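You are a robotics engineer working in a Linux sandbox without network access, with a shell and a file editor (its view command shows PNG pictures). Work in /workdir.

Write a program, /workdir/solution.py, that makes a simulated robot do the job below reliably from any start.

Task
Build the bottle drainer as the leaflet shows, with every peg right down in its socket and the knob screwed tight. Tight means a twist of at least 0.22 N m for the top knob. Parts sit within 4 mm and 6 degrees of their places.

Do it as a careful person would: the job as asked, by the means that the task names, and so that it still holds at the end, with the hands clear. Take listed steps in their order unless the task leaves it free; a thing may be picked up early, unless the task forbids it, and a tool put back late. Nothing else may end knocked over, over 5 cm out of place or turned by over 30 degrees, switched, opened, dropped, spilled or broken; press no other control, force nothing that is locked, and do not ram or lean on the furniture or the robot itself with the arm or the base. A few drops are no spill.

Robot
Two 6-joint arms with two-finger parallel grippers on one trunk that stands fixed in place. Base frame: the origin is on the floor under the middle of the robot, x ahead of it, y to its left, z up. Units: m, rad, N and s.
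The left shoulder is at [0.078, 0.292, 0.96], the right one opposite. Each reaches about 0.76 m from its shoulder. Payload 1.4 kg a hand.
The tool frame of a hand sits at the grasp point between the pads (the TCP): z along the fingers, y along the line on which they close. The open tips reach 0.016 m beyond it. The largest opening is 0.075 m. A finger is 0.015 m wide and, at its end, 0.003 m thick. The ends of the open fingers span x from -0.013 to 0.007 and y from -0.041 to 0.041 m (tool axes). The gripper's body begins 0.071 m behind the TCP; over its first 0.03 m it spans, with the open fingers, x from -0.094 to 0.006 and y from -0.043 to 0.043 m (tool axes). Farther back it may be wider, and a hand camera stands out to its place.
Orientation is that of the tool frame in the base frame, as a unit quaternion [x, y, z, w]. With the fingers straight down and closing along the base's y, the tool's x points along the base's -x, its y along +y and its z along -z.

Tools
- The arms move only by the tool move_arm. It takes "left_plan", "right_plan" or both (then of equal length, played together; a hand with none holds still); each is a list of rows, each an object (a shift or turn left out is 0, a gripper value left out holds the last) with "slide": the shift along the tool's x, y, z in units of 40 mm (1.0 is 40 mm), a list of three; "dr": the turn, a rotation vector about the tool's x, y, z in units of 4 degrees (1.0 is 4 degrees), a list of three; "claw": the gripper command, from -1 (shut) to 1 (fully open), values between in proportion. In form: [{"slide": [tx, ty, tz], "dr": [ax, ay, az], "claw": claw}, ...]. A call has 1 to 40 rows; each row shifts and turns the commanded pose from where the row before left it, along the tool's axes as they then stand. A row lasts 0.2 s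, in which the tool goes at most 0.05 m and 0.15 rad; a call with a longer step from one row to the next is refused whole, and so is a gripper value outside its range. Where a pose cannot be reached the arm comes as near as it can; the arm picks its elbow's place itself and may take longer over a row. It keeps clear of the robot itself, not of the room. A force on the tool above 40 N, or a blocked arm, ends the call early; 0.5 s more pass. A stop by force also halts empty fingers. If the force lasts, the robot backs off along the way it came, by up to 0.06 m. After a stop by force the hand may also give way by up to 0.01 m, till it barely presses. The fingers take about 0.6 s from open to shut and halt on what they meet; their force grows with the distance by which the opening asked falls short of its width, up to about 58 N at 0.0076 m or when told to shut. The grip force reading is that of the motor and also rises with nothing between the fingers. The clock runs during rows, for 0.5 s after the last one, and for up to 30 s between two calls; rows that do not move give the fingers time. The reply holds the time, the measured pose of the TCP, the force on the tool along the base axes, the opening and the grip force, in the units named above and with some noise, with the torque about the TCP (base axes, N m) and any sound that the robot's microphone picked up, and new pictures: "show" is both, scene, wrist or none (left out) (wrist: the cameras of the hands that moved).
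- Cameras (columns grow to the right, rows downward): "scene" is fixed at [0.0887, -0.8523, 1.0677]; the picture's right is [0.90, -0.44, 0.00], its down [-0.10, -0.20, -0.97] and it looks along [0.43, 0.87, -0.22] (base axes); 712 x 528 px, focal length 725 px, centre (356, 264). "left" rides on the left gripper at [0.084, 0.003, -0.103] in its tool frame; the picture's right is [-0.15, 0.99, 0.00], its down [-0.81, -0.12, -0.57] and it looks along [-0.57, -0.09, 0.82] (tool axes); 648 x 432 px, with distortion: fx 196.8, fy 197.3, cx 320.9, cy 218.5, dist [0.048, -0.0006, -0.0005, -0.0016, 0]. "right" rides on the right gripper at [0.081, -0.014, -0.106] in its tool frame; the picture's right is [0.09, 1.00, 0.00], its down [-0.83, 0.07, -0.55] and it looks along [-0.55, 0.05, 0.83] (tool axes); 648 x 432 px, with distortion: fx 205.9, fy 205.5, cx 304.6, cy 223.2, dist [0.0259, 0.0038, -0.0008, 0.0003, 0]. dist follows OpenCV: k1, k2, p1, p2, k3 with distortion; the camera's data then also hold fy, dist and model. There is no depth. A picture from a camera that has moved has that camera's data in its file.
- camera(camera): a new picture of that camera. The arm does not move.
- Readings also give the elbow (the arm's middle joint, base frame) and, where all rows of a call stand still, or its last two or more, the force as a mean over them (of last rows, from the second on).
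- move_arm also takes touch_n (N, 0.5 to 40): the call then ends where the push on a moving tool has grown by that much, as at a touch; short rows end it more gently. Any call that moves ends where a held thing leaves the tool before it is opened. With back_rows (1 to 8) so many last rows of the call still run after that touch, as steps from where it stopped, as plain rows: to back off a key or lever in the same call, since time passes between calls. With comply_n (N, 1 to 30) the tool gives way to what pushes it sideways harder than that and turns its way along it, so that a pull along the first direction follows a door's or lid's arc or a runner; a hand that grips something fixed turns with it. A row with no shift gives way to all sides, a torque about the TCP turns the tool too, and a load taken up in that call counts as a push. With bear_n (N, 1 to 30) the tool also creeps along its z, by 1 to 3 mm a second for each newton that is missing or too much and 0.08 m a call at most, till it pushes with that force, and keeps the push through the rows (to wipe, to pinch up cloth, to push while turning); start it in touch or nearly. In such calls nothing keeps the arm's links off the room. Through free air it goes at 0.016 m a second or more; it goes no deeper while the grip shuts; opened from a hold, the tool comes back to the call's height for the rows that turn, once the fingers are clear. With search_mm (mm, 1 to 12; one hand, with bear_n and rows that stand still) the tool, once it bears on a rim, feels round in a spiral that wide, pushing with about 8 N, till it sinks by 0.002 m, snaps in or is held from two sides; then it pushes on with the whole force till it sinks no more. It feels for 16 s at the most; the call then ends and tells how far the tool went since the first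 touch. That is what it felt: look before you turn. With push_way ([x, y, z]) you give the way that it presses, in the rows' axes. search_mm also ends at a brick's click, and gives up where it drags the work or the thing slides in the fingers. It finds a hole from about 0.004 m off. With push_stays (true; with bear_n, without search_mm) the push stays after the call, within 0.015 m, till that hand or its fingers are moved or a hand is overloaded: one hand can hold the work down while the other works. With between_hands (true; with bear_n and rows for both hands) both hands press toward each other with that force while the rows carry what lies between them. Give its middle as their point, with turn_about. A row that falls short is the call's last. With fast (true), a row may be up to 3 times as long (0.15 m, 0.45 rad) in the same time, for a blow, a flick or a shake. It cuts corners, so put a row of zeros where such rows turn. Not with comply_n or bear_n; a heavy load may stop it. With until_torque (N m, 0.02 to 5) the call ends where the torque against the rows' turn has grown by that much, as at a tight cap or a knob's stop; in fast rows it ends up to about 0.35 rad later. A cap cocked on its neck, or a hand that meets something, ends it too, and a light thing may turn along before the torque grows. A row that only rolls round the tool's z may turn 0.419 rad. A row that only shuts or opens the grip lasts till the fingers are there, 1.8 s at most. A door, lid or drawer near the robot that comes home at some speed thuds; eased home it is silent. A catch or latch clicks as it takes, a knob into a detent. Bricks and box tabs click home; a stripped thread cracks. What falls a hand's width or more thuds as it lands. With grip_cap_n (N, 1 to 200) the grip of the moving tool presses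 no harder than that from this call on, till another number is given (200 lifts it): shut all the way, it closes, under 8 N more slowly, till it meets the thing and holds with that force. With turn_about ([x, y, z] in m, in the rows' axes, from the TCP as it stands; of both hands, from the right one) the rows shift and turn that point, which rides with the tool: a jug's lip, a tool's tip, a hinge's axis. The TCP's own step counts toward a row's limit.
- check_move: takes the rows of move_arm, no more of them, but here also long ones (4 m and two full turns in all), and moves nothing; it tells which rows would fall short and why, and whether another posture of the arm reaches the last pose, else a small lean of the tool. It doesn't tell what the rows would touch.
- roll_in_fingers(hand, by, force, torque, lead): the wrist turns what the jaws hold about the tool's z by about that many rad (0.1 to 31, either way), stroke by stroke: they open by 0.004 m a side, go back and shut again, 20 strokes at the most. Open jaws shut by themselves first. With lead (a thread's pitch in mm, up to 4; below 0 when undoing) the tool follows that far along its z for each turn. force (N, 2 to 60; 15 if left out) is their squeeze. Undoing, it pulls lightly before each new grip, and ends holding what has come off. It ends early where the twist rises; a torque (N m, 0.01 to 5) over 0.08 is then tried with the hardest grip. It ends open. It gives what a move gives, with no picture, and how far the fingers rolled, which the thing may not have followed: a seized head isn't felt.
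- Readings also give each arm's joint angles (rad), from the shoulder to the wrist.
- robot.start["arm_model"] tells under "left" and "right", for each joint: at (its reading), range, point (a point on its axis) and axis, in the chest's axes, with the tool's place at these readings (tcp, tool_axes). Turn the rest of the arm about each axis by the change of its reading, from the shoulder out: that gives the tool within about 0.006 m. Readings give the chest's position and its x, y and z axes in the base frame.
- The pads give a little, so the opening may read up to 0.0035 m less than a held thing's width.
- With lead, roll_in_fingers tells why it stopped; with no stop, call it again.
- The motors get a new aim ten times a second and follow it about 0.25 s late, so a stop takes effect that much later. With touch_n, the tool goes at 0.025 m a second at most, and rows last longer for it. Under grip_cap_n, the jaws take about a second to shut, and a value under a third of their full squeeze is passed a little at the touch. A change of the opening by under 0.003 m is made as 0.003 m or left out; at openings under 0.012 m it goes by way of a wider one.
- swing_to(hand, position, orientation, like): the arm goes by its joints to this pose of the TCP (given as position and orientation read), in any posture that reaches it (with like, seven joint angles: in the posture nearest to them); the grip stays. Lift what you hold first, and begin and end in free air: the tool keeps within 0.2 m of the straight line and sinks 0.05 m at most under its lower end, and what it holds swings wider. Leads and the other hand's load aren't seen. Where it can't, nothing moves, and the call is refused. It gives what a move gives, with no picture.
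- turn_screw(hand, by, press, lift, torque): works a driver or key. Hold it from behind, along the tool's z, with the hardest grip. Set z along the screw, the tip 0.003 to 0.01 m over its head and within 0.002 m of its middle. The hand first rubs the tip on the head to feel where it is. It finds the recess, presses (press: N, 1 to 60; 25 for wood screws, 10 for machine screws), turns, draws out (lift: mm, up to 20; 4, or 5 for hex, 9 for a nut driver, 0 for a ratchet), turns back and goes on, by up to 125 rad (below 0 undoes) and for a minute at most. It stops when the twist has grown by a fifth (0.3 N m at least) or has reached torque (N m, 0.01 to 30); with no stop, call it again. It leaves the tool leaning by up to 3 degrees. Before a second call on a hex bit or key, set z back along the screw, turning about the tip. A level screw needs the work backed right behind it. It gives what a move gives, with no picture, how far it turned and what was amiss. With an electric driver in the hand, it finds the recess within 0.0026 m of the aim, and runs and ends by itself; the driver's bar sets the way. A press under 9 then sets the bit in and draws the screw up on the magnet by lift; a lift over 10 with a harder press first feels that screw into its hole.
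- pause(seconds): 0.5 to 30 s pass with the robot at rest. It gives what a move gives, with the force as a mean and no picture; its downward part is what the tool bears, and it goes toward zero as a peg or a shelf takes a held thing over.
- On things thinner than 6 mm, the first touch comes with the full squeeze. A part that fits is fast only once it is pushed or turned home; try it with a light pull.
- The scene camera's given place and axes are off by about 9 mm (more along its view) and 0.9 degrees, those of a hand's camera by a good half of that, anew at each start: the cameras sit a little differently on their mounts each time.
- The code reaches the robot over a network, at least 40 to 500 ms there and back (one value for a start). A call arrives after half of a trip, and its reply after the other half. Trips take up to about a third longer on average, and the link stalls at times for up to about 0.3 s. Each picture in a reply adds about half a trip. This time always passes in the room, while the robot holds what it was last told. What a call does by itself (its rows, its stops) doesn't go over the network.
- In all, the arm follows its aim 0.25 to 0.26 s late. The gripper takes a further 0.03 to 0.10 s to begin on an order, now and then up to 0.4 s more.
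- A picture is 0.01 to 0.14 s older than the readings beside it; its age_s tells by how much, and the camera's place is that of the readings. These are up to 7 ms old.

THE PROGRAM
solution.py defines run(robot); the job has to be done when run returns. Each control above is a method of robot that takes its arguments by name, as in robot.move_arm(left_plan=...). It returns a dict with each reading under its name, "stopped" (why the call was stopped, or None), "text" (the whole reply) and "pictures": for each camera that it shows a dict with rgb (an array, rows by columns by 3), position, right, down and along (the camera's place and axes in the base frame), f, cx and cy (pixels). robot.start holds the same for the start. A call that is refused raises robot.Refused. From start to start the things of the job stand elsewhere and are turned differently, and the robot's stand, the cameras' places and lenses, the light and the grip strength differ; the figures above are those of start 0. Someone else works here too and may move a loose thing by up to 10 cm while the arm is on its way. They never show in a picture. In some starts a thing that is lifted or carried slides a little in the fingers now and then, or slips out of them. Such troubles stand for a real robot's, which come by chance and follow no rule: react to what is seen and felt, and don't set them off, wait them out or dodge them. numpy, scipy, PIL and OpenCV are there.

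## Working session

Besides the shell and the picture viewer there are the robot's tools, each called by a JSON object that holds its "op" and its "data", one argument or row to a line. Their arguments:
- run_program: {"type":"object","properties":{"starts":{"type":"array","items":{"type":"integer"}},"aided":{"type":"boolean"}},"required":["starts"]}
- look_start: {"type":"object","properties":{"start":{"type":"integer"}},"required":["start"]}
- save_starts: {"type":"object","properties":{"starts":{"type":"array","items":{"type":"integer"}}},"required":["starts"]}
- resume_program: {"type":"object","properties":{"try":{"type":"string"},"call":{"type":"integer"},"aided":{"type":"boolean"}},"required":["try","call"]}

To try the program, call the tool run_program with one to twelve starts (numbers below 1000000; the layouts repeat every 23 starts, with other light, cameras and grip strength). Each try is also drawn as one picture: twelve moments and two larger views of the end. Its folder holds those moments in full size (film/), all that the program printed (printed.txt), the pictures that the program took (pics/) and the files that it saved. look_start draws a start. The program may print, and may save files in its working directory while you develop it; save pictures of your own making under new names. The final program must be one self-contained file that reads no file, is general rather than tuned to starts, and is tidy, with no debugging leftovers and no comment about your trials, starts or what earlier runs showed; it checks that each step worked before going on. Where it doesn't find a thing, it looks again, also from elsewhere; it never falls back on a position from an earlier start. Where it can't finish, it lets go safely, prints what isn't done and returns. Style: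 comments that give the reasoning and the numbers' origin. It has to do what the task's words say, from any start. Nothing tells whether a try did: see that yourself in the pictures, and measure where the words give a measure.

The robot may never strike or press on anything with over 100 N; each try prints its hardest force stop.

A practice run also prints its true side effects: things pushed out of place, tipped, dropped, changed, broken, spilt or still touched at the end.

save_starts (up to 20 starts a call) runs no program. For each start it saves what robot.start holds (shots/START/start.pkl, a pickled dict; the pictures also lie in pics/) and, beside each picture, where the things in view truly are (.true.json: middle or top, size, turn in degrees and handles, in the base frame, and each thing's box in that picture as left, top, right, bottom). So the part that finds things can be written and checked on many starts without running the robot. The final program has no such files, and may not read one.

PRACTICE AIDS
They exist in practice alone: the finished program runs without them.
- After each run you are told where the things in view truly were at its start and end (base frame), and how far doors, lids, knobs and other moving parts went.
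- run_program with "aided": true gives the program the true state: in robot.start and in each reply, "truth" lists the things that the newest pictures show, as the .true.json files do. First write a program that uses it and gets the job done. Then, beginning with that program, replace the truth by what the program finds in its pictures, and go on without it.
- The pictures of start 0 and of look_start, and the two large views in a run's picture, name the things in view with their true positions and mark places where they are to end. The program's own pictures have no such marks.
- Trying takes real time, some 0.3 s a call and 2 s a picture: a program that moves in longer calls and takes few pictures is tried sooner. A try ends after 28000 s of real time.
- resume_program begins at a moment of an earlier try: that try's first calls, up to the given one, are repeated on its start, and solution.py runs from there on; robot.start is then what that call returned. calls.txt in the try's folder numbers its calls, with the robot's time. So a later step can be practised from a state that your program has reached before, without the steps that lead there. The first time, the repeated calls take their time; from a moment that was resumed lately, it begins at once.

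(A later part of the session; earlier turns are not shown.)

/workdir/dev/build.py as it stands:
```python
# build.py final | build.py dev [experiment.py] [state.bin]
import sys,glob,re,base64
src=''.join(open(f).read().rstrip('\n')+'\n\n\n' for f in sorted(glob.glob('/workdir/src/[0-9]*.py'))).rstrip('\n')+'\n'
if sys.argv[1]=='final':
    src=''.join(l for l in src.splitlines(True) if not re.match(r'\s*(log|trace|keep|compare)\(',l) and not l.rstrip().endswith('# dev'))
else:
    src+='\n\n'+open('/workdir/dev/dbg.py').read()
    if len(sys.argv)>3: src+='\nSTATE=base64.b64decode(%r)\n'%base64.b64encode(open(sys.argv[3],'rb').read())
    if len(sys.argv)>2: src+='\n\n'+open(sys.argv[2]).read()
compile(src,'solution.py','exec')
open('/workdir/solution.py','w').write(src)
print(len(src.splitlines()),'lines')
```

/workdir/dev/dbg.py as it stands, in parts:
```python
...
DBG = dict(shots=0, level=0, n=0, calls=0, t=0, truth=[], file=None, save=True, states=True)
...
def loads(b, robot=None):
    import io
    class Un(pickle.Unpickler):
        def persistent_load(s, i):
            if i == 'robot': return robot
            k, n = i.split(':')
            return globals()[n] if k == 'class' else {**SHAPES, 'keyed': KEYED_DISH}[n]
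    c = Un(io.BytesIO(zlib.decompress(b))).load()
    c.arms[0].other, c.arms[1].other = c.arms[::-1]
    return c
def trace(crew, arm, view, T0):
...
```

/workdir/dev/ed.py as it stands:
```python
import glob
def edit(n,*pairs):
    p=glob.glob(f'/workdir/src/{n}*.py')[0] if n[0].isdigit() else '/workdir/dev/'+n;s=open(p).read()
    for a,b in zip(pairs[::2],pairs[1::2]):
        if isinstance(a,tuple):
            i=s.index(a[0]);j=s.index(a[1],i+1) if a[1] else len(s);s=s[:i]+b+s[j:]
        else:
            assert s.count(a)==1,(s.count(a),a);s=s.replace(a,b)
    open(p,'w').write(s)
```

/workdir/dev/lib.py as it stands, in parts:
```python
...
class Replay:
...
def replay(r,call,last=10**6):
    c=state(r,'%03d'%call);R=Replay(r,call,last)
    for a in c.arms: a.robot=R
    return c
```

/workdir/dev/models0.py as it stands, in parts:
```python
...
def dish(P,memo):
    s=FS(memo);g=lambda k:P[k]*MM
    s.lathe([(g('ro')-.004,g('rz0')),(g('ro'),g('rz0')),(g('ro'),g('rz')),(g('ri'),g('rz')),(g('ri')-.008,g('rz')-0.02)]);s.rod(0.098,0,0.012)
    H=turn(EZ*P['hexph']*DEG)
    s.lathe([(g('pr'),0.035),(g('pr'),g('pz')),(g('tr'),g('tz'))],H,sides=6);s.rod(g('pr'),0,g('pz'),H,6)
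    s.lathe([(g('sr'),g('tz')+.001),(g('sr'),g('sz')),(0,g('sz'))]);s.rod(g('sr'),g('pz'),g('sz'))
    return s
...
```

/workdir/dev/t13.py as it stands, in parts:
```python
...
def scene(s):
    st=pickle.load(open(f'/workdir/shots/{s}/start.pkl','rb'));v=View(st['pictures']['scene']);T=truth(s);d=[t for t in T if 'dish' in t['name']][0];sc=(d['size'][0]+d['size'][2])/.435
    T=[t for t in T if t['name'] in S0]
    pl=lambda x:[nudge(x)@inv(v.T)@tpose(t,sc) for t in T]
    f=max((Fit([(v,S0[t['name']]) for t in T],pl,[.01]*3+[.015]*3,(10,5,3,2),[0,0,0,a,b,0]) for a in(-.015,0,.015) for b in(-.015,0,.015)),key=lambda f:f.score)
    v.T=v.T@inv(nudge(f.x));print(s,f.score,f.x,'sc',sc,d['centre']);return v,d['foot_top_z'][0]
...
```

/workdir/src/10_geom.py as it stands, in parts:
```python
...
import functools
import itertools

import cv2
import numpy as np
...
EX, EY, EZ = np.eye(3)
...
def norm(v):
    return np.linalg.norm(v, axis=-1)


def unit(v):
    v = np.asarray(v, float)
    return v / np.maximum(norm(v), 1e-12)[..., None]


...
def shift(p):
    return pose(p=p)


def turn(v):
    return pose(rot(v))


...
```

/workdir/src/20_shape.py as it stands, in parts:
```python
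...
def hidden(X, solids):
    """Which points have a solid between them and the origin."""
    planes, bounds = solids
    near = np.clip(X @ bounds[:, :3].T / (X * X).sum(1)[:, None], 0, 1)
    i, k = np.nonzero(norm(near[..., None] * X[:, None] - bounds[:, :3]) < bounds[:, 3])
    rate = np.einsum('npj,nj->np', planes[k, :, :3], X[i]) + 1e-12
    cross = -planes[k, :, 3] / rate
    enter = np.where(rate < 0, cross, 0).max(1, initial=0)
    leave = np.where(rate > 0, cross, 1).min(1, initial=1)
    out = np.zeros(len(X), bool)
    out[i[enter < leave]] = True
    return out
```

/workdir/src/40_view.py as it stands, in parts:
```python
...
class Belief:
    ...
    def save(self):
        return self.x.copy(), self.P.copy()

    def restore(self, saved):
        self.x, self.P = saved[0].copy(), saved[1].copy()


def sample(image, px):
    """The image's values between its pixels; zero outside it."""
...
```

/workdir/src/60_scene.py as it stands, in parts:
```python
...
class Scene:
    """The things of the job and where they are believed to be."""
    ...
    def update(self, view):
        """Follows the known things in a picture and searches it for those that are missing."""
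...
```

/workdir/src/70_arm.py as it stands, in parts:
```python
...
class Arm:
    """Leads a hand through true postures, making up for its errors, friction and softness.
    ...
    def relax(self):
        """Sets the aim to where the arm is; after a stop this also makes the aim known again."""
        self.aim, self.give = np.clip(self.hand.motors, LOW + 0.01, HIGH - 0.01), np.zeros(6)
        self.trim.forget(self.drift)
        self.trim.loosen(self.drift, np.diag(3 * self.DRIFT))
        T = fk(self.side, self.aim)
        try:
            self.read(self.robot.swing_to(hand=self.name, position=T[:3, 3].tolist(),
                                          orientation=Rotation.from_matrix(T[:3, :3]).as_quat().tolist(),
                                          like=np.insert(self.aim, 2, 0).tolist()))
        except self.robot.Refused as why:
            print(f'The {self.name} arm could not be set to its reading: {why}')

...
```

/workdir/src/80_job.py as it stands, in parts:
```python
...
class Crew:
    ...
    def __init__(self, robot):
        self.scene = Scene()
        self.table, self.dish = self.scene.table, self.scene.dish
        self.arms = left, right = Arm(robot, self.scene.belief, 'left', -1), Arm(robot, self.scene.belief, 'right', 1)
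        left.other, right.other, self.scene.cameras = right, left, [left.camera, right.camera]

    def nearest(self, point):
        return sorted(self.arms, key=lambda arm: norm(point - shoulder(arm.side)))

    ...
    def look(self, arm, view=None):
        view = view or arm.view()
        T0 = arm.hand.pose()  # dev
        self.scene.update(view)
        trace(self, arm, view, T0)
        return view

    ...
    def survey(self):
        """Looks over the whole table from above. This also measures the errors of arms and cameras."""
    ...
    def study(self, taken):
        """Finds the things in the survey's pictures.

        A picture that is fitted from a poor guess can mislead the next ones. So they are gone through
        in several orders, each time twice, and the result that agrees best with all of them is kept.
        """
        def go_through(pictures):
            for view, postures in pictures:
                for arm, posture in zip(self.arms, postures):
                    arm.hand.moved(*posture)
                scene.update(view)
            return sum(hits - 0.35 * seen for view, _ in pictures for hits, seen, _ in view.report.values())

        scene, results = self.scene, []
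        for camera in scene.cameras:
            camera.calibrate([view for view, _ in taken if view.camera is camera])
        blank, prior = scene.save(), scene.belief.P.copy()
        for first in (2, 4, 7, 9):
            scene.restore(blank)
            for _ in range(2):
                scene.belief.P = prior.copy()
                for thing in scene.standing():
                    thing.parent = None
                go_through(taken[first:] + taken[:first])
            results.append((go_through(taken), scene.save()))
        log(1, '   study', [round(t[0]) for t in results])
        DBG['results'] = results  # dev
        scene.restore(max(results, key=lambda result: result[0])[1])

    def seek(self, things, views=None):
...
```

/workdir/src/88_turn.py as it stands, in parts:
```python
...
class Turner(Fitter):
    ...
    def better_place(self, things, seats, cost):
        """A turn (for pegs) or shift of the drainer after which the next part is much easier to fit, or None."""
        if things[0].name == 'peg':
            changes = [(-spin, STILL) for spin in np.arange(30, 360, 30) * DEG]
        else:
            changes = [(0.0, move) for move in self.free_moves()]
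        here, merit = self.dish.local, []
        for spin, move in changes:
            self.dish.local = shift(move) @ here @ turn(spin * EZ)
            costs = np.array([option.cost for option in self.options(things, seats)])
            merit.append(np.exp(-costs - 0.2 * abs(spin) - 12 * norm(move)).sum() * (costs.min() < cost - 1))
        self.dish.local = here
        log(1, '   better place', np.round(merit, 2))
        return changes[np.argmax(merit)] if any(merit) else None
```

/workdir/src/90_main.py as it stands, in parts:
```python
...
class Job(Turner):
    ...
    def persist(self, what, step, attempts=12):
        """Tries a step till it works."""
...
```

```bash
cd /workdir/dev; cat > t71.py <<'E'
from lib import *
import cProfile,pstats
c=replay('044_222',4,27);DBG['level']=0
t=time.time();p=time.process_time()
pr=cProfile.Profile()
if len(sys.argv)>1: pr.enable()
try: c.survey()
except End as e: print('END',e)
pr.disable()
print(time.time()-t,time.process_time()-p)
if len(sys.argv)>1: pstats.Stats(pr).sort_stats('cumtime').print_stats(32)
E
OMP_NUM_THREADS=1 python t71.py; python t71.py; OMP_NUM_THREADS=1 python t71.py p | cut -c1-150; (time (for i in 1 2 3 4; do python t71.py & done; wait)) 2>&1 | grep -v "^$"
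```

```text
70.63595747947693 71.78216088399999
141.4185492992401 200.447958424
146.67244410514832 149.624062428
         35928308 function calls (35711066 primitive calls) in 146.144 seconds

   Ordered by: cumulative time
   List reduced from 571 to 32 due to restriction <32>

   ncalls  tottime  percall  cumtime  percall filename:lineno(function)
        1    0.001    0.001  146.144  146.144 /workdir/src/80_job.py:64(survey)
        1    0.000    0.000  144.361  144.361 /workdir/src/80_job.py:75(study)
       12    0.003    0.000  138.363   11.530 /workdir/src/80_job.py:81(go_through)
      120    0.008    0.000  138.137    1.151 /workdir/src/60_scene.py:226(update)
      120    0.006    0.000  106.126    0.884 /workdir/src/60_scene.py:307(search)
     1263    8.753    0.007  100.721    0.080 /workdir/src/40_view.py:153(__init__)
     1011    0.024    0.000   94.821    0.094 /workdir/src/60_scene.py:95(fit)
       86    0.059    0.001   93.251    1.084 /workdir/src/60_scene.py:280(find)
     6049    5.006    0.001   69.379    0.011 /workdir/src/40_view.py:108(__init__)
    29557   17.373    0.001   33.453    0.001 /workdir/src/20_shape.py:125(hidden)
      120    0.008    0.000   31.816    0.265 /workdir/src/60_scene.py:103(follow)
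      977    0.806    0.001   18.673    0.019 /workdir/src/60_scene.py:259(candidates)
   717350   17.730    0.000   17.730    0.000 {method 'reduce' of 'numpy.ufunc' objects}
     2166    2.000    0.001   17.134    0.008 /workdir/src/60_scene.py:264(share)
   397896    0.690    0.000   15.483    0.000 /workdir/src/10_geom.py:33(norm)
       66    0.071    0.001   12.866    0.195 /workdir/src/60_scene.py:244(unexplained)
   142802    2.317    0.000   11.237    0.000 /workdir/src/20_shape.py:113(placed)
     5044    0.291    0.000   11.177    0.002 /workdir/src/40_view.py:183(coupling)
    29481    3.356    0.000   10.981    0.000 /workdir/src/20_shape.py:96(edges)
270300/170624    1.190    0.000   10.319    0.000 /workdir/src/55_bodies.py:103(pose)
     1261    2.647    0.002   10.019    0.008 /workdir/src/40_view.py:199(scan)
     3783    3.375    0.001    8.488    0.002 /workdir/src/40_view.py:89(edges_near)
    10906    0.151    0.000    7.698    0.001 /workdir/src/40_view.py:41(sample)
    10916    6.507    0.001    6.507    0.001 {remap}
   270300    1.812    0.000    6.375    0.000 /workdir/src/55_bodies.py:99(in_parent)
    12817    0.439    0.000    6.226    0.000 /workdir/src/55_bodies.py:158(amendment)
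   178631    6.059    0.000    6.097    0.000 /workdir/src/10_geom.py:87(apply)
        2    0.005    0.003    5.996    2.998 /workdir/src/55_bodies.py:243(calibrate)
     1042    2.694    0.003    5.339    0.005 /workdir/src/40_view.py:78(agreement)
Still running in the background as job /tmp/bash_jobs.1000/646ed633cda6 (pid 18293).
```

```bash
kill -- -$(cat /tmp/bash_jobs.1000/646ed633cda6/pid); cd /workdir; grep -h " study " runs/0{37,39,40,43,44}*/dbg.txt | awk '{$1=""; printf "%s;", $0}'; echo; grep -n "class Spy" -A28 dev/dbg.py | cut -c1-220; sed -n 26,34p runs/044_start222/calls.txt | cut -c1-200
```

```text
 [2535, 2570, 2577, 2574]; [2299, 2291, 2305, 2318]; [2304, 2306, 2299, 2301]; [2338, 2337, 2342, 2353]; [2389, 2892, 2884, 2892]; [2374, 2887, 2888, 2884]; [2564, 2547, 2543, 2520]; [2179, 2181, 2125, 2177]; [2528, 2530, 2434, 2537]; [2567, 2549, 2558, 2563]; [2037, 2026, 1651, 2065]; [2296, 2274, 2315, 2319]; [2020, 2585, 2574, 2585]; [2160, 2167, 1799, 2117]; [2322, 2297, 2198, 2318]; [2313, 2323, 2299, 2325]; [2395, 2390, 2391, 2395]; [2767, 2769, 2752, 2766]; [2736, 2780, 2779, 2784]; [2485, 2486, 2483, 2470]; [2124, 2138, 2130, 2111]; [2286, 2284, 2292, 2289]; [2266, 2299, 2278, 2292]; [2540, 2549, 2519, 2540]; [2741, 2743, 2738, 2745]; [2149, 2147, 2148, 2153]; [2563, 2577, 2580, 2551]; [2438, 2434, 2410, 2410]; [2577, 2583, 2583, 2561]; [2827, 2825, 2290, 2815]; [2276, 2259, 2251, 2271]; [2084, 2533, 2519, 2529]; [2553, 2566, 2569, 2540]; [2194, 2198, 2201, 2207]; [2859, 2870, 2866, 2445]; [2245, 2240, 2241, 2247]; [2603, 2602, 2603, 2606]; [2624, 2613, 2605, 2615]; [2148, 2155, 2160, 2166]; [2829, 2827, 2827, 2826]; [2278, 2280, 2274, 2265]; [2576, 2611, 2613, 2612]; [2231, 2726, 2769, 2772]; [2774, 2793, 2794, 2790]; [2613, 2642, 2637, 2635]; [2588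, 2569, 2578, 2588]; [2015, 2018, 2022, 2023]; [2114, 2540, 2538, 2540]; [2396, 2409, 2415, 2408]; [2395, 2402, 2407, 2403]; [2198, 2211, 2239, 2242]; [1983, 1982, 1986, 1951];
56:class Spy:
57-    def __init__(s, robot):
58-        s.r = robot; s.start = robot.start; s.Refused = robot.Refused; DBG['file'] = open('dbg.txt', 'w'); DBG['truth'] = robot.start.get('truth', [])
59-        with open('calls.pkl', 'wb') as f: pickle.dump(('start', {**s.start, 'pictures': {c: {k: v for k, v in p.items() if k != 'rgb'} for c, p in (s.start.get('pictures') or {}).items()}}), f)
60-    def __getattr__(s, n):
61-        def call(**kw):
62-            DBG['calls'] += 1
63-            r = getattr(s.r, n)(**kw); DBG['t'] = r.get('time', DBG['t'])
64-            if n != 'camera': DBG['last'] = r
65-            else: DBG['shots'] += 1
66-            with open('calls.pkl', 'ab') as f: pickle.dump((n, {**r, 'pictures': {c: {k: v for k, v in p.items() if k != 'rgb'} for c, p in (r.get('pictures') or {}).items()}}), f)
67-            if r.get('truth'): DBG['truth'] = r['truth']
68-            odd = [l for l in r['text'].split('\n') if l and not l.startswith(('time', 'left', 'right', 'chest', 'stops so far'))]
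69-            if odd and n != 'camera': log(1, '   >>', n, DBG['calls'], odd)
70-            return r
71-        return call
72-NAMES = {'drip dish': 'dish', 'wooden spacer': 'spacer', 'top knob': 'knob', 'drainer peg': 'peg', 'peg block': 'rack'}
73-def compare(crew, level=1):
74-    out = []
75-    for t in DBG['truth']:
76-        n = NAMES.get(t['name'], t['name']); c = [x for x in crew.scene.known() if x.name == n]
77-        if not c: continue
78-        mid = lambda x: apply(x.pose(), EZ * {'peg': .0575, 'dish': .1015, 'knob': .017, 'rack': .014}.get(n, .0275))
79-        x = min(c, key=lambda x: norm(mid(x) - t['centre']))
80-        if n == 'peg' and x.parent in crew.scene.racks and norm(mid(x) - t['centre']) < .012: continue
81-        out.append('%s %s' % (n[:3], ((mid(x) - t['centre']) * 1e3).round(1)) + (' %.1f' % wrap(np.arctan2(*x.pose()[1::-1, 0]) / DEG - t.get('yaw', 0), 60) if n in ('dish', *MOUTHS) else ''))
82-    log(level, '   vs truth', '; '.join(out))
26 53.2 s camera
27 87.5 s move_arm
28 87.8 s camera
29 97.3 s move_arm
30 97.6 s camera
31 101.0 s move_arm
32 101.2 s camera
33 103.0 s move_arm
34 104.6 s move_arm
```

```bash
cd /workdir/dev; python - <<'E'
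import glob,re
for d in sorted(glob.glob('/workdir/runs/04[34]_*')+glob.glob('/workdir/runs/039_*')):
    L=[l.split() for l in open(d+'/calls.txt') if l[0].isdigit()]
    g=[(round(float(b[1])-float(a[1])),int(b[0]),b[3][0]) for a,b in zip(L,L[1:])]
    print(d[-12:],sorted(g)[::-1][:7])
E
cat > t72.py <<'E'
from lib import *
r=sys.argv[1];c=replay(r,int(sys.argv[2]));DBG['level']=0
G=[];last=[time.process_time()]
old=Replay.__getattr__
def ga(s,n):
    f=old(s,n)
    def call(**kw):
        t=time.process_time();G.append((round(t-last[0],1),s.i,'<'.join(f.name for f in traceback.extract_stack()[-2:-8:-1])));x=f(**kw);last[0]=time.process_time();return x
    return call
Replay.__getattr__=ga
Arm.relax0=Arm.relax
def relax(s):
    if s.robot.C[s.robot.i+1][0]=='swing_to': s.relax0()
Arm.relax=relax
steps=c.steps();steps=steps[[s[0] for s in steps].index(sys.argv[3]):]
try:
    while steps and c.persist(*steps[0]): steps.pop(0)
except End as e: print('END',e)
print(sum(g[0] for g in G),len(G))
for g in sorted(G)[::-1][:12]: print(g)
E
OMP_NUM_THREADS=1 timeout 550 python t72.py 044_222 28 'fit the green hub'
```

```text
039_start104 [(34, 27, 'm'), (12, 700, 'm'), (12, 232, 'm'), (12, 184, 'm'), (11, 756, 'm'), (10, 679, 'm'), (10, 153, 'm')]
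039_start121 [(33, 27, 'm'), (12, 210, 'm'), (11, 330, 'm'), (10, 300, 'm'), (8, 721, 'm'), (8, 718, 'm'), (8, 687, 'm')]
039_start122 [(35, 27, 'm'), (13, 194, 'm'), (12, 237, 'm'), (10, 709, 'm'), (10, 368, 'm'), (10, 365, 'm'), (9, 810, 'm')]
039_start123 [(34, 27, 'm'), (15, 222, 'm'), (12, 165, 'm'), (11, 595, 'm'), (10, 189, 'm'), (9, 617, 'm'), (9, 106, 'm')]
039_start124 [(32, 27, 'm'), (13, 201, 'm'), (12, 308, 'm'), (9, 615, 'm'), (9, 585, 'm'), (9, 484, 'm'), (9, 473, 'm')]
039_start125 [(34, 27, 'm'), (15, 216, 'm'), (12, 131, 'm'), (10, 324, 'm'), (10, 155, 'm'), (9, 314, 'm'), (8, 291, 'm')]
039_start126 [(33, 27, 'm'), (13, 206, 'm'), (11, 571, 'm'), (10, 600, 'm'), (9, 622, 'm'), (9, 176, 'm'), (9, 118, 'm')]
039_start127 [(35, 27, 'm'), (13, 182, 'm'), (12, 232, 'm'), (10, 153, 'm'), (9, 655, 'm'), (9, 347, 'm'), (8, 741, 'm')]
039_start128 [(35, 27, 'm'), (21, 316, 'm'), (16, 137, 'm'), (15, 214, 'm'), (11, 619, 'm'), (10, 723, 'm'), (10, 186, 'm')]
039_start129 [(33, 27, 'm'), (14, 201, 'm'), (11, 457, 'm'), (10, 580, 'm'), (10, 450, 'm'), (8, 628, 'm'), (8, 607, 'm')]
039_start130 [(34, 27, 'm'), (12, 187, 'm'), (9, 534, 'm'), (9, 328, 'm'), (9, 29, 'm'), (8, 731, 'm'), (8, 639, 'm')]
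/039_start47 [(34, 27, 'm'), (15, 313, 'm'), (15, 206, 'm'), (10, 691, 'm'), (10, 614, 'm'), (10, 613, 'm'), (9, 671, 'm')]
043_start171 [(34, 27, 'm'), (13, 220, 'm'), (12, 665, 'm'), (12, 611, 'm'), (10, 471, 'm'), (10, 129, 'm'), (9, 334, 'm')]
043_start207 [(36, 27, 'm'), (17, 323, 'm'), (15, 186, 'm'), (10, 249, 'm'), (9, 149, 'm'), (8, 760, 'm'), (8, 558, 'm')]
043_start208 [(34, 27, 'm'), (11, 57, 'm'), (11, 54, 'm'), (9, 641, 'm'), (9, 55, 'm'), (9, 29, 'm'), (8, 870, 'm')]
043_start209 [(37, 27, 'm'), (15, 332, 'm'), (12, 229, 'm'), (9, 530, 'm'), (9, 339, 'm'), (9, 197, 'm'), (9, 196, 'm')]
043_start210 [(34, 27, 'm'), (12, 546, 'm'), (12, 201, 'm'), (11, 138, 'm'), (11, 117, 'm'), (10, 671, 'm'), (8, 769, 'm')]
043_start211 [(34, 27, 'm'), (21, 301, 'm'), (12, 197, 'm'), (11, 448, 'm'), (10, 585, 'm'), (9, 607, 'm'), (9, 176, 'm')]
043_start212 [(36, 27, 'm'), (15, 257, 'm'), (15, 169, 'm'), (12, 473, 'm'), (11, 139, 'm'), (11, 118, 'm'), (10, 636, 'm')]
043_start213 [(35, 27, 'm'), (16, 352, 'm'), (13, 202, 'm'), (9, 780, 'm'), (9, 538, 'm'), (9, 287, 'm'), (9, 286, 'm')]
043_start214 [(35, 27, 'm'), (13, 188, 'm'), (10, 1008, 'm'), (10, 990, 'm'), (10, 965, 'm'), (10, 908, 'm'), (10, 827, 'm')]
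043_start215 [(35, 27, 'm'), (14, 214, 'm'), (11, 183, 'm'), (10, 586, 'm'), (10, 160, 'm'), (9, 452, 'm'), (9, 100, 'm')]
043_start216 [(32, 27, 'm'), (17, 328, 'm'), (12, 201, 'm'), (11, 30, 'm'), (10, 496, 'm'), (9, 144, 'm'), (8, 812, 'm')]
043_start218 [(33, 27, 'm'), (14, 210, 'm'), (12, 595, 'm'), (10, 470, 'm'), (10, 462, 'm'), (9, 659, 'm'), (9, 651, 'm')]
044_start208 [(34, 27, 'm'), (20, 335, 'm'), (17, 221, 'm'), (11, 29, 'm'), (10, 705, 'm'), (10, 685, 'm'), (10, 663, 'm')]
044_start214 [(35, 27, 'm'), (15, 197, 'm'), (12, 240, 'm'), (9, 749, 'm'), (9, 584, 'm'), (9, 165, 'm'), (9, 29, 'm')]
044_start219 [(35, 27, 'm'), (17, 189, 'm'), (11, 651, 'm'), (11, 323, 'm'), (11, 159, 'm'), (10, 671, 'm'), (10, 517, 'm')]
044_start220 [(34, 27, 'm'), (32, 334, 'm'), (19, 144, 'm'), (17, 223, 'm'), (13, 644, 'm'), (11, 85, 'm'), (10, 546, 'm')]
044_start221 [(36, 27, 'm'), (18, 205, 'm'), (10, 653, 'm'), (10, 645, 'm'), (10, 620, 'm'), (10, 459, 'm'), (10, 314, 'm')]
044_start222 [(34, 27, 'm'), (16, 191, 'm'), (13, 345, 'm'), (13, 333, 'm'), (10, 551, 'm'), (10, 29, 'm'), (9, 794, 'm')]
044_start223 [(34, 27, 'm'), (20, 147, 'm'), (17, 367, 'm'), (17, 190, 'm'), (16, 234, 'm'), (15, 285, 'm'), (11, 704, 'm')]
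044_start224 [(37, 334, 'm'), (34, 27, 'm'), (17, 192, 'm'), (11, 106, 'm'), (10, 499, 'm'), (10, 335, 'm'), (10, 162, 'm')]
044_start225 [(34, 27, 'm'), (16, 215, 'm'), (11, 156, 'm'), (10, 649, 'm'), (10, 466, 'm'), (10, 186, 'm'), (10, 99, 'm')]
044_start226 [(34, 27, 'm'), (31, 337, 'm'), (13, 210, 'm'), (13, 29, 'm'), (10, 511, 'm'), (10, 149, 'm'), (9, 773, 'm')]
044_start227 [(34, 27, 'm'), (30, 335, 'm'), (20, 177, 'm'), (11, 521, 'm'), (10, 669, 'm'), (10, 668, 'm'), (9, 646, 'm')]
044_start228 [(34, 27, 'm'), (18, 140, 'm'), (17, 352, 'm'), (16, 348, 'm'), (16, 228, 'm'), (16, 183, 'm'), (15, 336, 'm')]
END (306, 'move_arm')
44.8 278
(9.4, 190, 'play<go<grasp<shove<plan<fetch')
(4.8, 28, 'play<go<grasp<shove<plan<fetch')
(2.1, 73, 'play<go<grasp<take<fetch<fill')
(1.8, 130, 'play<go<grasp<take<fetch<fill')
(1.8, 101, 'play<go<grasp<take<fetch<fill')
(1.5, 159, 'play<park<grasp<take<fetch<fill')
(1.4, 238, 'play<go<grasp<take<fetch<fill')
(1.4, 206, 'play<follow<slide<back_off<shove<plan')
(1.0, 268, 'play<park<look_at<inspect<<lambda><persist')
(0.9, 245, 'play<go<enter<fill<persist<<module>')
(0.8, 207, 'play<go<grasp<take<fetch<fill')
(0.8, 112, 'play<follow<slide<enter<fill<persist')
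```

```bash
cd /workdir/dev; echo 'import resource;print(resource.getrusage(0))' >> t71.py; sed -i "s/DBG\['level'\]=0/DBG['level']=0;DBG['file']=open('t71.log','w')/" t71.py; python t71.py; grep study t71.log; cat > e49.py <<'E'
from ed import edit
edit('10','''    return np.linalg.norm(v, axis=-1)
''','''    return np.sqrt(np.einsum('...i,...i', v, v))
''','''import itertools
''','''import itertools
import time
''')
edit('20','''    near = np.clip(X @ bounds[:, :3].T / (X * X).sum(1)[:, None], 0, 1)
    i, k = np.nonzero(norm(near[..., None] * X[:, None] - bounds[:, :3]) < bounds[:, 3])
''','''    along = unit(X) @ bounds[:, :3].T
    near = np.clip(along, 0, norm(X)[:, None])
    i, k = np.nonzero(near * (2 * along - near) > norm(bounds[:, :3]) ** 2 - bounds[:, 3] ** 2)
''')
edit('80','''        self.scene = Scene()
''','''        self.robot, self.scene, self.call_due = robot, Scene(), 0
''','''    def nearest(self, point):''','''    def stay_in_touch(self):
        """Makes a call now and then during a long computation, lest the link to the robot time out."""
        if time.monotonic() > self.call_due:
            self.robot.pause(seconds=0.5)
            self.call_due = time.monotonic() + 30

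    def nearest(self, point):''',
'''        in several orders, each time twice, and the result that agrees best with all of them is kept.
''','''        in several orders, each time twice, till the best result has come up a second time.
''','''                scene.update(view)
            return sum''','''                scene.update(view)
                self.stay_in_touch()
            return sum''','(2, 4, 7, 9)','(4, 9, 7, 2)',
'''            results.append((go_through(taken), scene.save()))
''','''            results.append((go_through(taken), scene.save()))
            results.sort(key=lambda result: -result[0])
            if len(results) > 1 and results[1][0] > 0.985 * results[0][0]:
                break
''','''        scene.restore(max(results, key=lambda result: result[0])[1])
''','''        scene.restore(results[0][1])
''')
edit('88','''            self.dish.local = shift(move) @ here @ turn(spin * EZ)
''','''            self.stay_in_touch()
            self.dish.local = shift(move) @ here @ turn(spin * EZ)
''')
edit('dbg.py','''    c.arms[0].other, c.arms[1].other = c.arms[::-1]
''','''    c.arms[0].other, c.arms[1].other = c.arms[::-1]; c.robot, c.call_due = robot, 0 if robot else np.inf
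''')
E
python e49.py; python t71.py; grep study t71.log; grep -n "norm(" ../src/*.py | grep -E "rgb|smooth|mask|valid" | cut -c1-160; cat ../src/75_space.py
```

```text
126.84364914894104 224.80802538700001
resource.struct_rusage(ru_utime=220.599411, ru_stime=4.93996, ru_maxrss=430708, ru_ixrss=0, ru_idrss=0, ru_isrss=0, ru_minflt=434171, ru_majflt=2, ru_nswap=0, ru_inblock=7392, ru_oublock=144, ru_msgsnd=0, ru_msgrcv=0, ru_nsignals=0, ru_nvcsw=1273, ru_nivcsw=31903)
   study [2587, 2569, 2584, 2588]
48.22210073471069 87.745096342
resource.struct_rusage(ru_utime=86.706525, ru_stime=1.9045429999999999, ru_maxrss=343400, ru_ixrss=0, ru_idrss=0, ru_isrss=0, ru_minflt=440888, ru_majflt=2, ru_nswap=0, ru_inblock=1104, ru_oublock=56, ru_msgsnd=0, ru_msgrcv=0, ru_nsignals=0, ru_nvcsw=480, ru_nivcsw=14489)
   study [2588, 2569]
# ---------------------------------------------------------------- planning moves

DOWN = turn(np.pi * EY)     # the hand pointing straight down, with its camera toward the robot


def slant(bearing, pitch):
    """The hand turned to a bearing, with its fingers raised forward from straight down by pitch."""
    return hinge(2, bearing) @ hinge(1, -np.asarray(pitch)) @ DOWN


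class Space:
    """The room that one arm has, with its fingers so far open and with what it holds."""

    MARGIN = 18 * MM        # on the way from one place to another
    LEEWAY = 0.05           # rad kept from the joints' limits

    def __init__(self, scene, arm, opening=None, ignore=(), alone=False):
        self.hand = arm.hand
        things = [t for t in scene.known() if t not in ignore]
        other = next(c for c in scene.cameras if c is not arm.camera)
        limbs = [Limb(other.hand, k, s) for k, s in [*LINKS.items(), (6, other.shape), (6, other.hand.shape)]]
        self.solids = merge([BODY, *(limb.shape.placed(limb.pose(), 15 * MM) for limb in limbs if not alone),
                             *(t.shape.placed(t.pose()) for t in things if t.base is not arm.hand)])
        gap = max(arm.hand.gap, arm.opening) if opening is None else opening
        held = [carry(inv(arm.hand.pose()) @ t.pose(), t.shape.balls) for t in things if t.base is arm.hand]
        self.balls = np.vstack([hand_shape(int(round(gap / MM))).balls, arm.camera.shape.balls, *held])
        # Until the table has been surveyed, the arm stays above the height of the post.
        self.floor = scene.table.height + (0 if scene.surveyed else 0.245)

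    def spheres(self, q):
        F = frames(self.hand.side, q)
        return np.concatenate([carry(F[6], self.balls), *(carry(F[k], s.balls) for k, s in LINKS.items())], axis=-2)

    def clearance(self, q):
        B = self.spheres(q)
        return np.minimum(gaps(B, self.solids, 0.03), B[..., 2] - B[..., 3] - self.floor).min(-1)

    def cost(self, poses, least=0.0):
        """Rates rows of poses that belong together: the nearer a limit or a thing the worse, inf if barred."""
        q = self.hand.solve(poses)
        ok, cost = leeway(q).min(-1) > 0, np.full(q.shape[:-2], np.inf)
        if ok.any():
            q = q[ok]
            room, clear, stretched = self.hand.leeway(q).min(-1), self.clearance(q).min(-1), stretch(q).max(-1)
            twisted = norm(q[:, 0, 4:] - [np.pi / 2, 0]) ** 2
            cramped = np.exp(-np.maximum(clear, 0) / 0.006)
            cost[ok] = np.where((room > self.LEEWAY) & (clear > least),
                                0.25 * twisted + 2 * np.exp(-room / 0.1) + 3 * stretched + 10 * stretched ** 2
                                + 3 * cramped + 6 * cramped ** 4, np.inf)
        return cost

    def route(self, goal):
        """Postures along a clear way to a posture: the shortest through a net of raised stopovers."""
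        start = self.hand.q
        ends = np.array([start, goal])
        at_ends = self.clearance(ends)
        # Beyond the work stand the leaflet, bottles and a wall: no stopover lies farther out than need be.
        farthest = max(0.56, norm(self.spheres(ends)[..., :2] - shoulder(self.hand.side)[:2]).max() + 0.02)

        def between(a, b, step):
            return np.linspace(a, b, 2 + int(norm((b - a) * LEVER) / step))[1:]

        def clear(q):
            # Near either end there is only as much room as that end leaves.
            need = (at_ends - 2 * MM + 8 * margin * norm((q[:, None] - ends) * LEVER)).min(1)
            return self.clearance(q) > np.minimum(need, margin)

        for count, scatter, margin in ((0, 0, self.MARGIN), (60, 0.12, self.MARGIN), (200, 0.35, self.MARGIN),
                                       (200, 0.2, self.MARGIN / 3)):
            stops = start + np.clip(DICE.uniform(-0.2, 1.2, (count, 1)), 0, 1) * (goal - start)
            stops += DICE.uniform(0, 3 * scatter, (count, 2)) @ [[0, -1, 0, 0.5, 0, 0], [0, -0.3, -1, 0.8, 0, 0]]
            stops += DICE.normal(0, scatter, (count, 6)) * [0.6, 0.3, 0.3, 1, 1, 1]
            # Some more lie all round both ends, to lead out of tight places.
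            near = np.tile(fk(self.hand.side, ends), (count // 5, 1, 1))
            near[:, :3, 3] += 0.05 * unit(DICE.normal(0.7 * EZ, 1, (len(near), 3)))
            stops = np.vstack([stops, self.hand.solve(near)])
            stops = stops[self.hand.leeway(stops) > self.LEEWAY]
            out = norm(self.spheres(stops)[..., :2] - shoulder(self.hand.side)[:2]).max(1, initial=0)
            nodes = np.vstack([ends, stops[clear(stops) & (out < farthest)]])
            length, passed = norm((nodes[:, None] - nodes) * LEVER) + 0.03, set()
            for _ in range(150):
                total, towards = dijkstra(length, indices=1, return_predecessors=True)
                if np.isinf(total[0]):
                    break
                legs = [(0, towards[0])]
                while legs[-1][1] != 1:
                    legs.append((legs[-1][1], towards[legs[-1][1]]))
                for a, b in legs:
                    if (a, b) not in passed and not clear(between(nodes[a], nodes[b], 0.01)).all():
                        length[a, b] = length[b, a] = np.inf
                        break
                    passed.add((a, b))
                else:
                    path = np.vstack([start, *(between(nodes[a], nodes[b], 0.035) for a, b in legs)])
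                    return np.vstack([path[1:-1], path[-1] + 0.3 * (path[-2] - path[-1]), goal])
        raise NoWay('there is no clear way for the arm')

    def viewpoint(self, camera, point, distance, pitch, aside=0.0):
        """A posture from which the camera sees a point, as near to the view asked for as can be."""
        to_point = point - shoulder(self.hand.side)
        turned, tilted, farther, skewed = np.array(list(itertools.product(
            np.arange(-60, 61, 20) * DEG, np.arange(-30, 46, 15) * DEG, (1, 1.25, 1.6, 2.1), (-0.5, 0, 0.5)))).T
        T = slant(np.arctan2(to_point[1], to_point[0]) + aside + turned, pitch + tilted)
        # The part of the picture that the fingers leave free lies a little off the tool's z.
        sight = distance * farther[:, None] * unit([-0.22, 0, 0.97] + skewed[:, None] * EY)
        T[:, :3, 3] = point - (T[:, :3, :3] @ (camera.mount[:3, 3] + sight)[..., None])[..., 0]
        unlike = 2 * turned ** 2 + 3 * tilted ** 2 + 3 * np.log(farther) + skewed ** 2
        cost = self.cost(T[:, None], self.MARGIN) + unlike
        planes, bounds = self.solids
        for k in np.argsort(cost)[:np.isfinite(cost).sum()]:
            eye = apply(T[k], camera.mount[:3, 3])
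            short = (point - eye) * (1 - 0.06 / norm(point - eye))
            if not hidden(short[None], (planes @ shift(eye), bounds - [*eye, 0]))[0]:
                return self.hand.solve(T[k])
        raise NoWay('there is no place to look from')
```

```bash
cd /workdir/dev; cat > e50.py <<'E'
from ed import edit
edit('40','''        self.fields, self.report = {}, {}
''','''        xx, yy, xy = ((a * b).sum(2) for a, b in ((self.gx, self.gx), (self.gy, self.gy), (self.gx, self.gy)))
        # Each edge's direction by its doubled angle, so that light on dark counts like dark on light.
        self.directions = np.dstack([xx - yy, 2 * xy]) * (self.valid / (xx + yy + (4 * self.grain) ** 2))[..., None]
        self.report, self.fitted = {}, []       # how well each thing shows in it, and which were fitted to it
''',('''        if blur not in self.fields:''','''        nx, ny = normal[..., 0]'''),'',
'sample(self.fields[blur], px)','sample(cv2.GaussianBlur(self.directions, (0, 0), blur), px)')
E
python e50.py; OMP_NUM_THREADS=1 python t71.py | cut -c1-100; grep study t71.log; grep -n "def gaps" -A16 ../src/*.py | cut -d- -f3-; echo 'import resource;print(resource.getrusage(0).ru_maxrss)' >> t72.py; ls ../runs/044_start224/s_3*; OMP_NUM_THREADS=1 timeout 550 python t72.py 044_224 333 'fit the knob'
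```

```text
46.9750018119812 48.33423828
resource.struct_rusage(ru_utime=47.131542, ru_stime=1.8966189999999998, ru_maxrss=337268, ru_ixrss=0
   study [2586, 2569]
../src/50_kin.py:134:def gaps(balls, solids, enough):
    """For each ball its gap to the nearest solid, up to enough."""
    planes, bounds = solids
    flat = balls.reshape(-1, 4)
    out = np.full(len(flat), enough)
    for first in range(0, len(flat), 4000):
        part = flat[first:first + 4000]
        i, k = np.nonzero(distances(part, bounds) < enough)
        beyond = (planes[k, :, :3] @ part[i, :3, None])[..., 0] + planes[k, :, 3]
        np.minimum.at(out, first + i, beyond.max(1, initial=-1) - part[i, 3])
    return out.reshape(balls.shape[:-1])


../runs/044_start224/s_307_c307.bin
../runs/044_start224/s_333_c333.bin
../runs/044_start224/s_337_c337.bin
../runs/044_start224/s_344_c344.bin
../runs/044_start224/s_363_c363.bin
Trying to fit the knob: the knob is not where it was.
Trying to fit the knob: the knob may have slid in the fingers.
Trying to fit peg 2 in the red hub: the peg may have slid in the fingers.
102.5 388
(37.1, 333, 'play<park<grasp<take<fetch<fill')
(6.0, 638, 'play<go<grasp<shove<plan<fetch')
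(4.9, 498, 'play<follow<tighten<<lambda><persist<<module>')
(4.7, 505, 'play<follow<slide<back_off<tighten<<lambda>')
(4.2, 656, 'play<follow<slide<back_off<shove<plan')
(1.7, 550, 'play<go<enter<fill<persist<<module>')
(1.7, 337, 'play<go<grasp<take<fetch<fill')
(1.4, 718, 'play<park<look_at<inspect<<lambda><persist')
(1.2, 695, 'play<go<enter<fill<persist<<module>')
(1.1, 543, 'play<go<grasp<take<fetch<fill')
(1.0, 664, 'play<go<enter<fill<persist<<module>')
(1.0, 506, 'play<park<grasp<take<fetch<fill')
234744
```

```bash
cd /workdir; python dev/build.py final; python dev/lint.py; awk 'length>120' solution.py; cp solution.py dev/final_v6.py; cp -r src dev/src_bak15; grep -n "self\.rgb\|view\.rgb" solution.py
```

```text
2667 lines
unused def run
undefined []
473:        self.rgb = cv2.remap(rgb, source, None, cv2.INTER_CUBIC, borderMode=cv2.BORDER_REPLICATE)
475:        self.smooth = cv2.GaussianBlur(self.rgb.astype(np.float32), (0, 0), 0.6)
```

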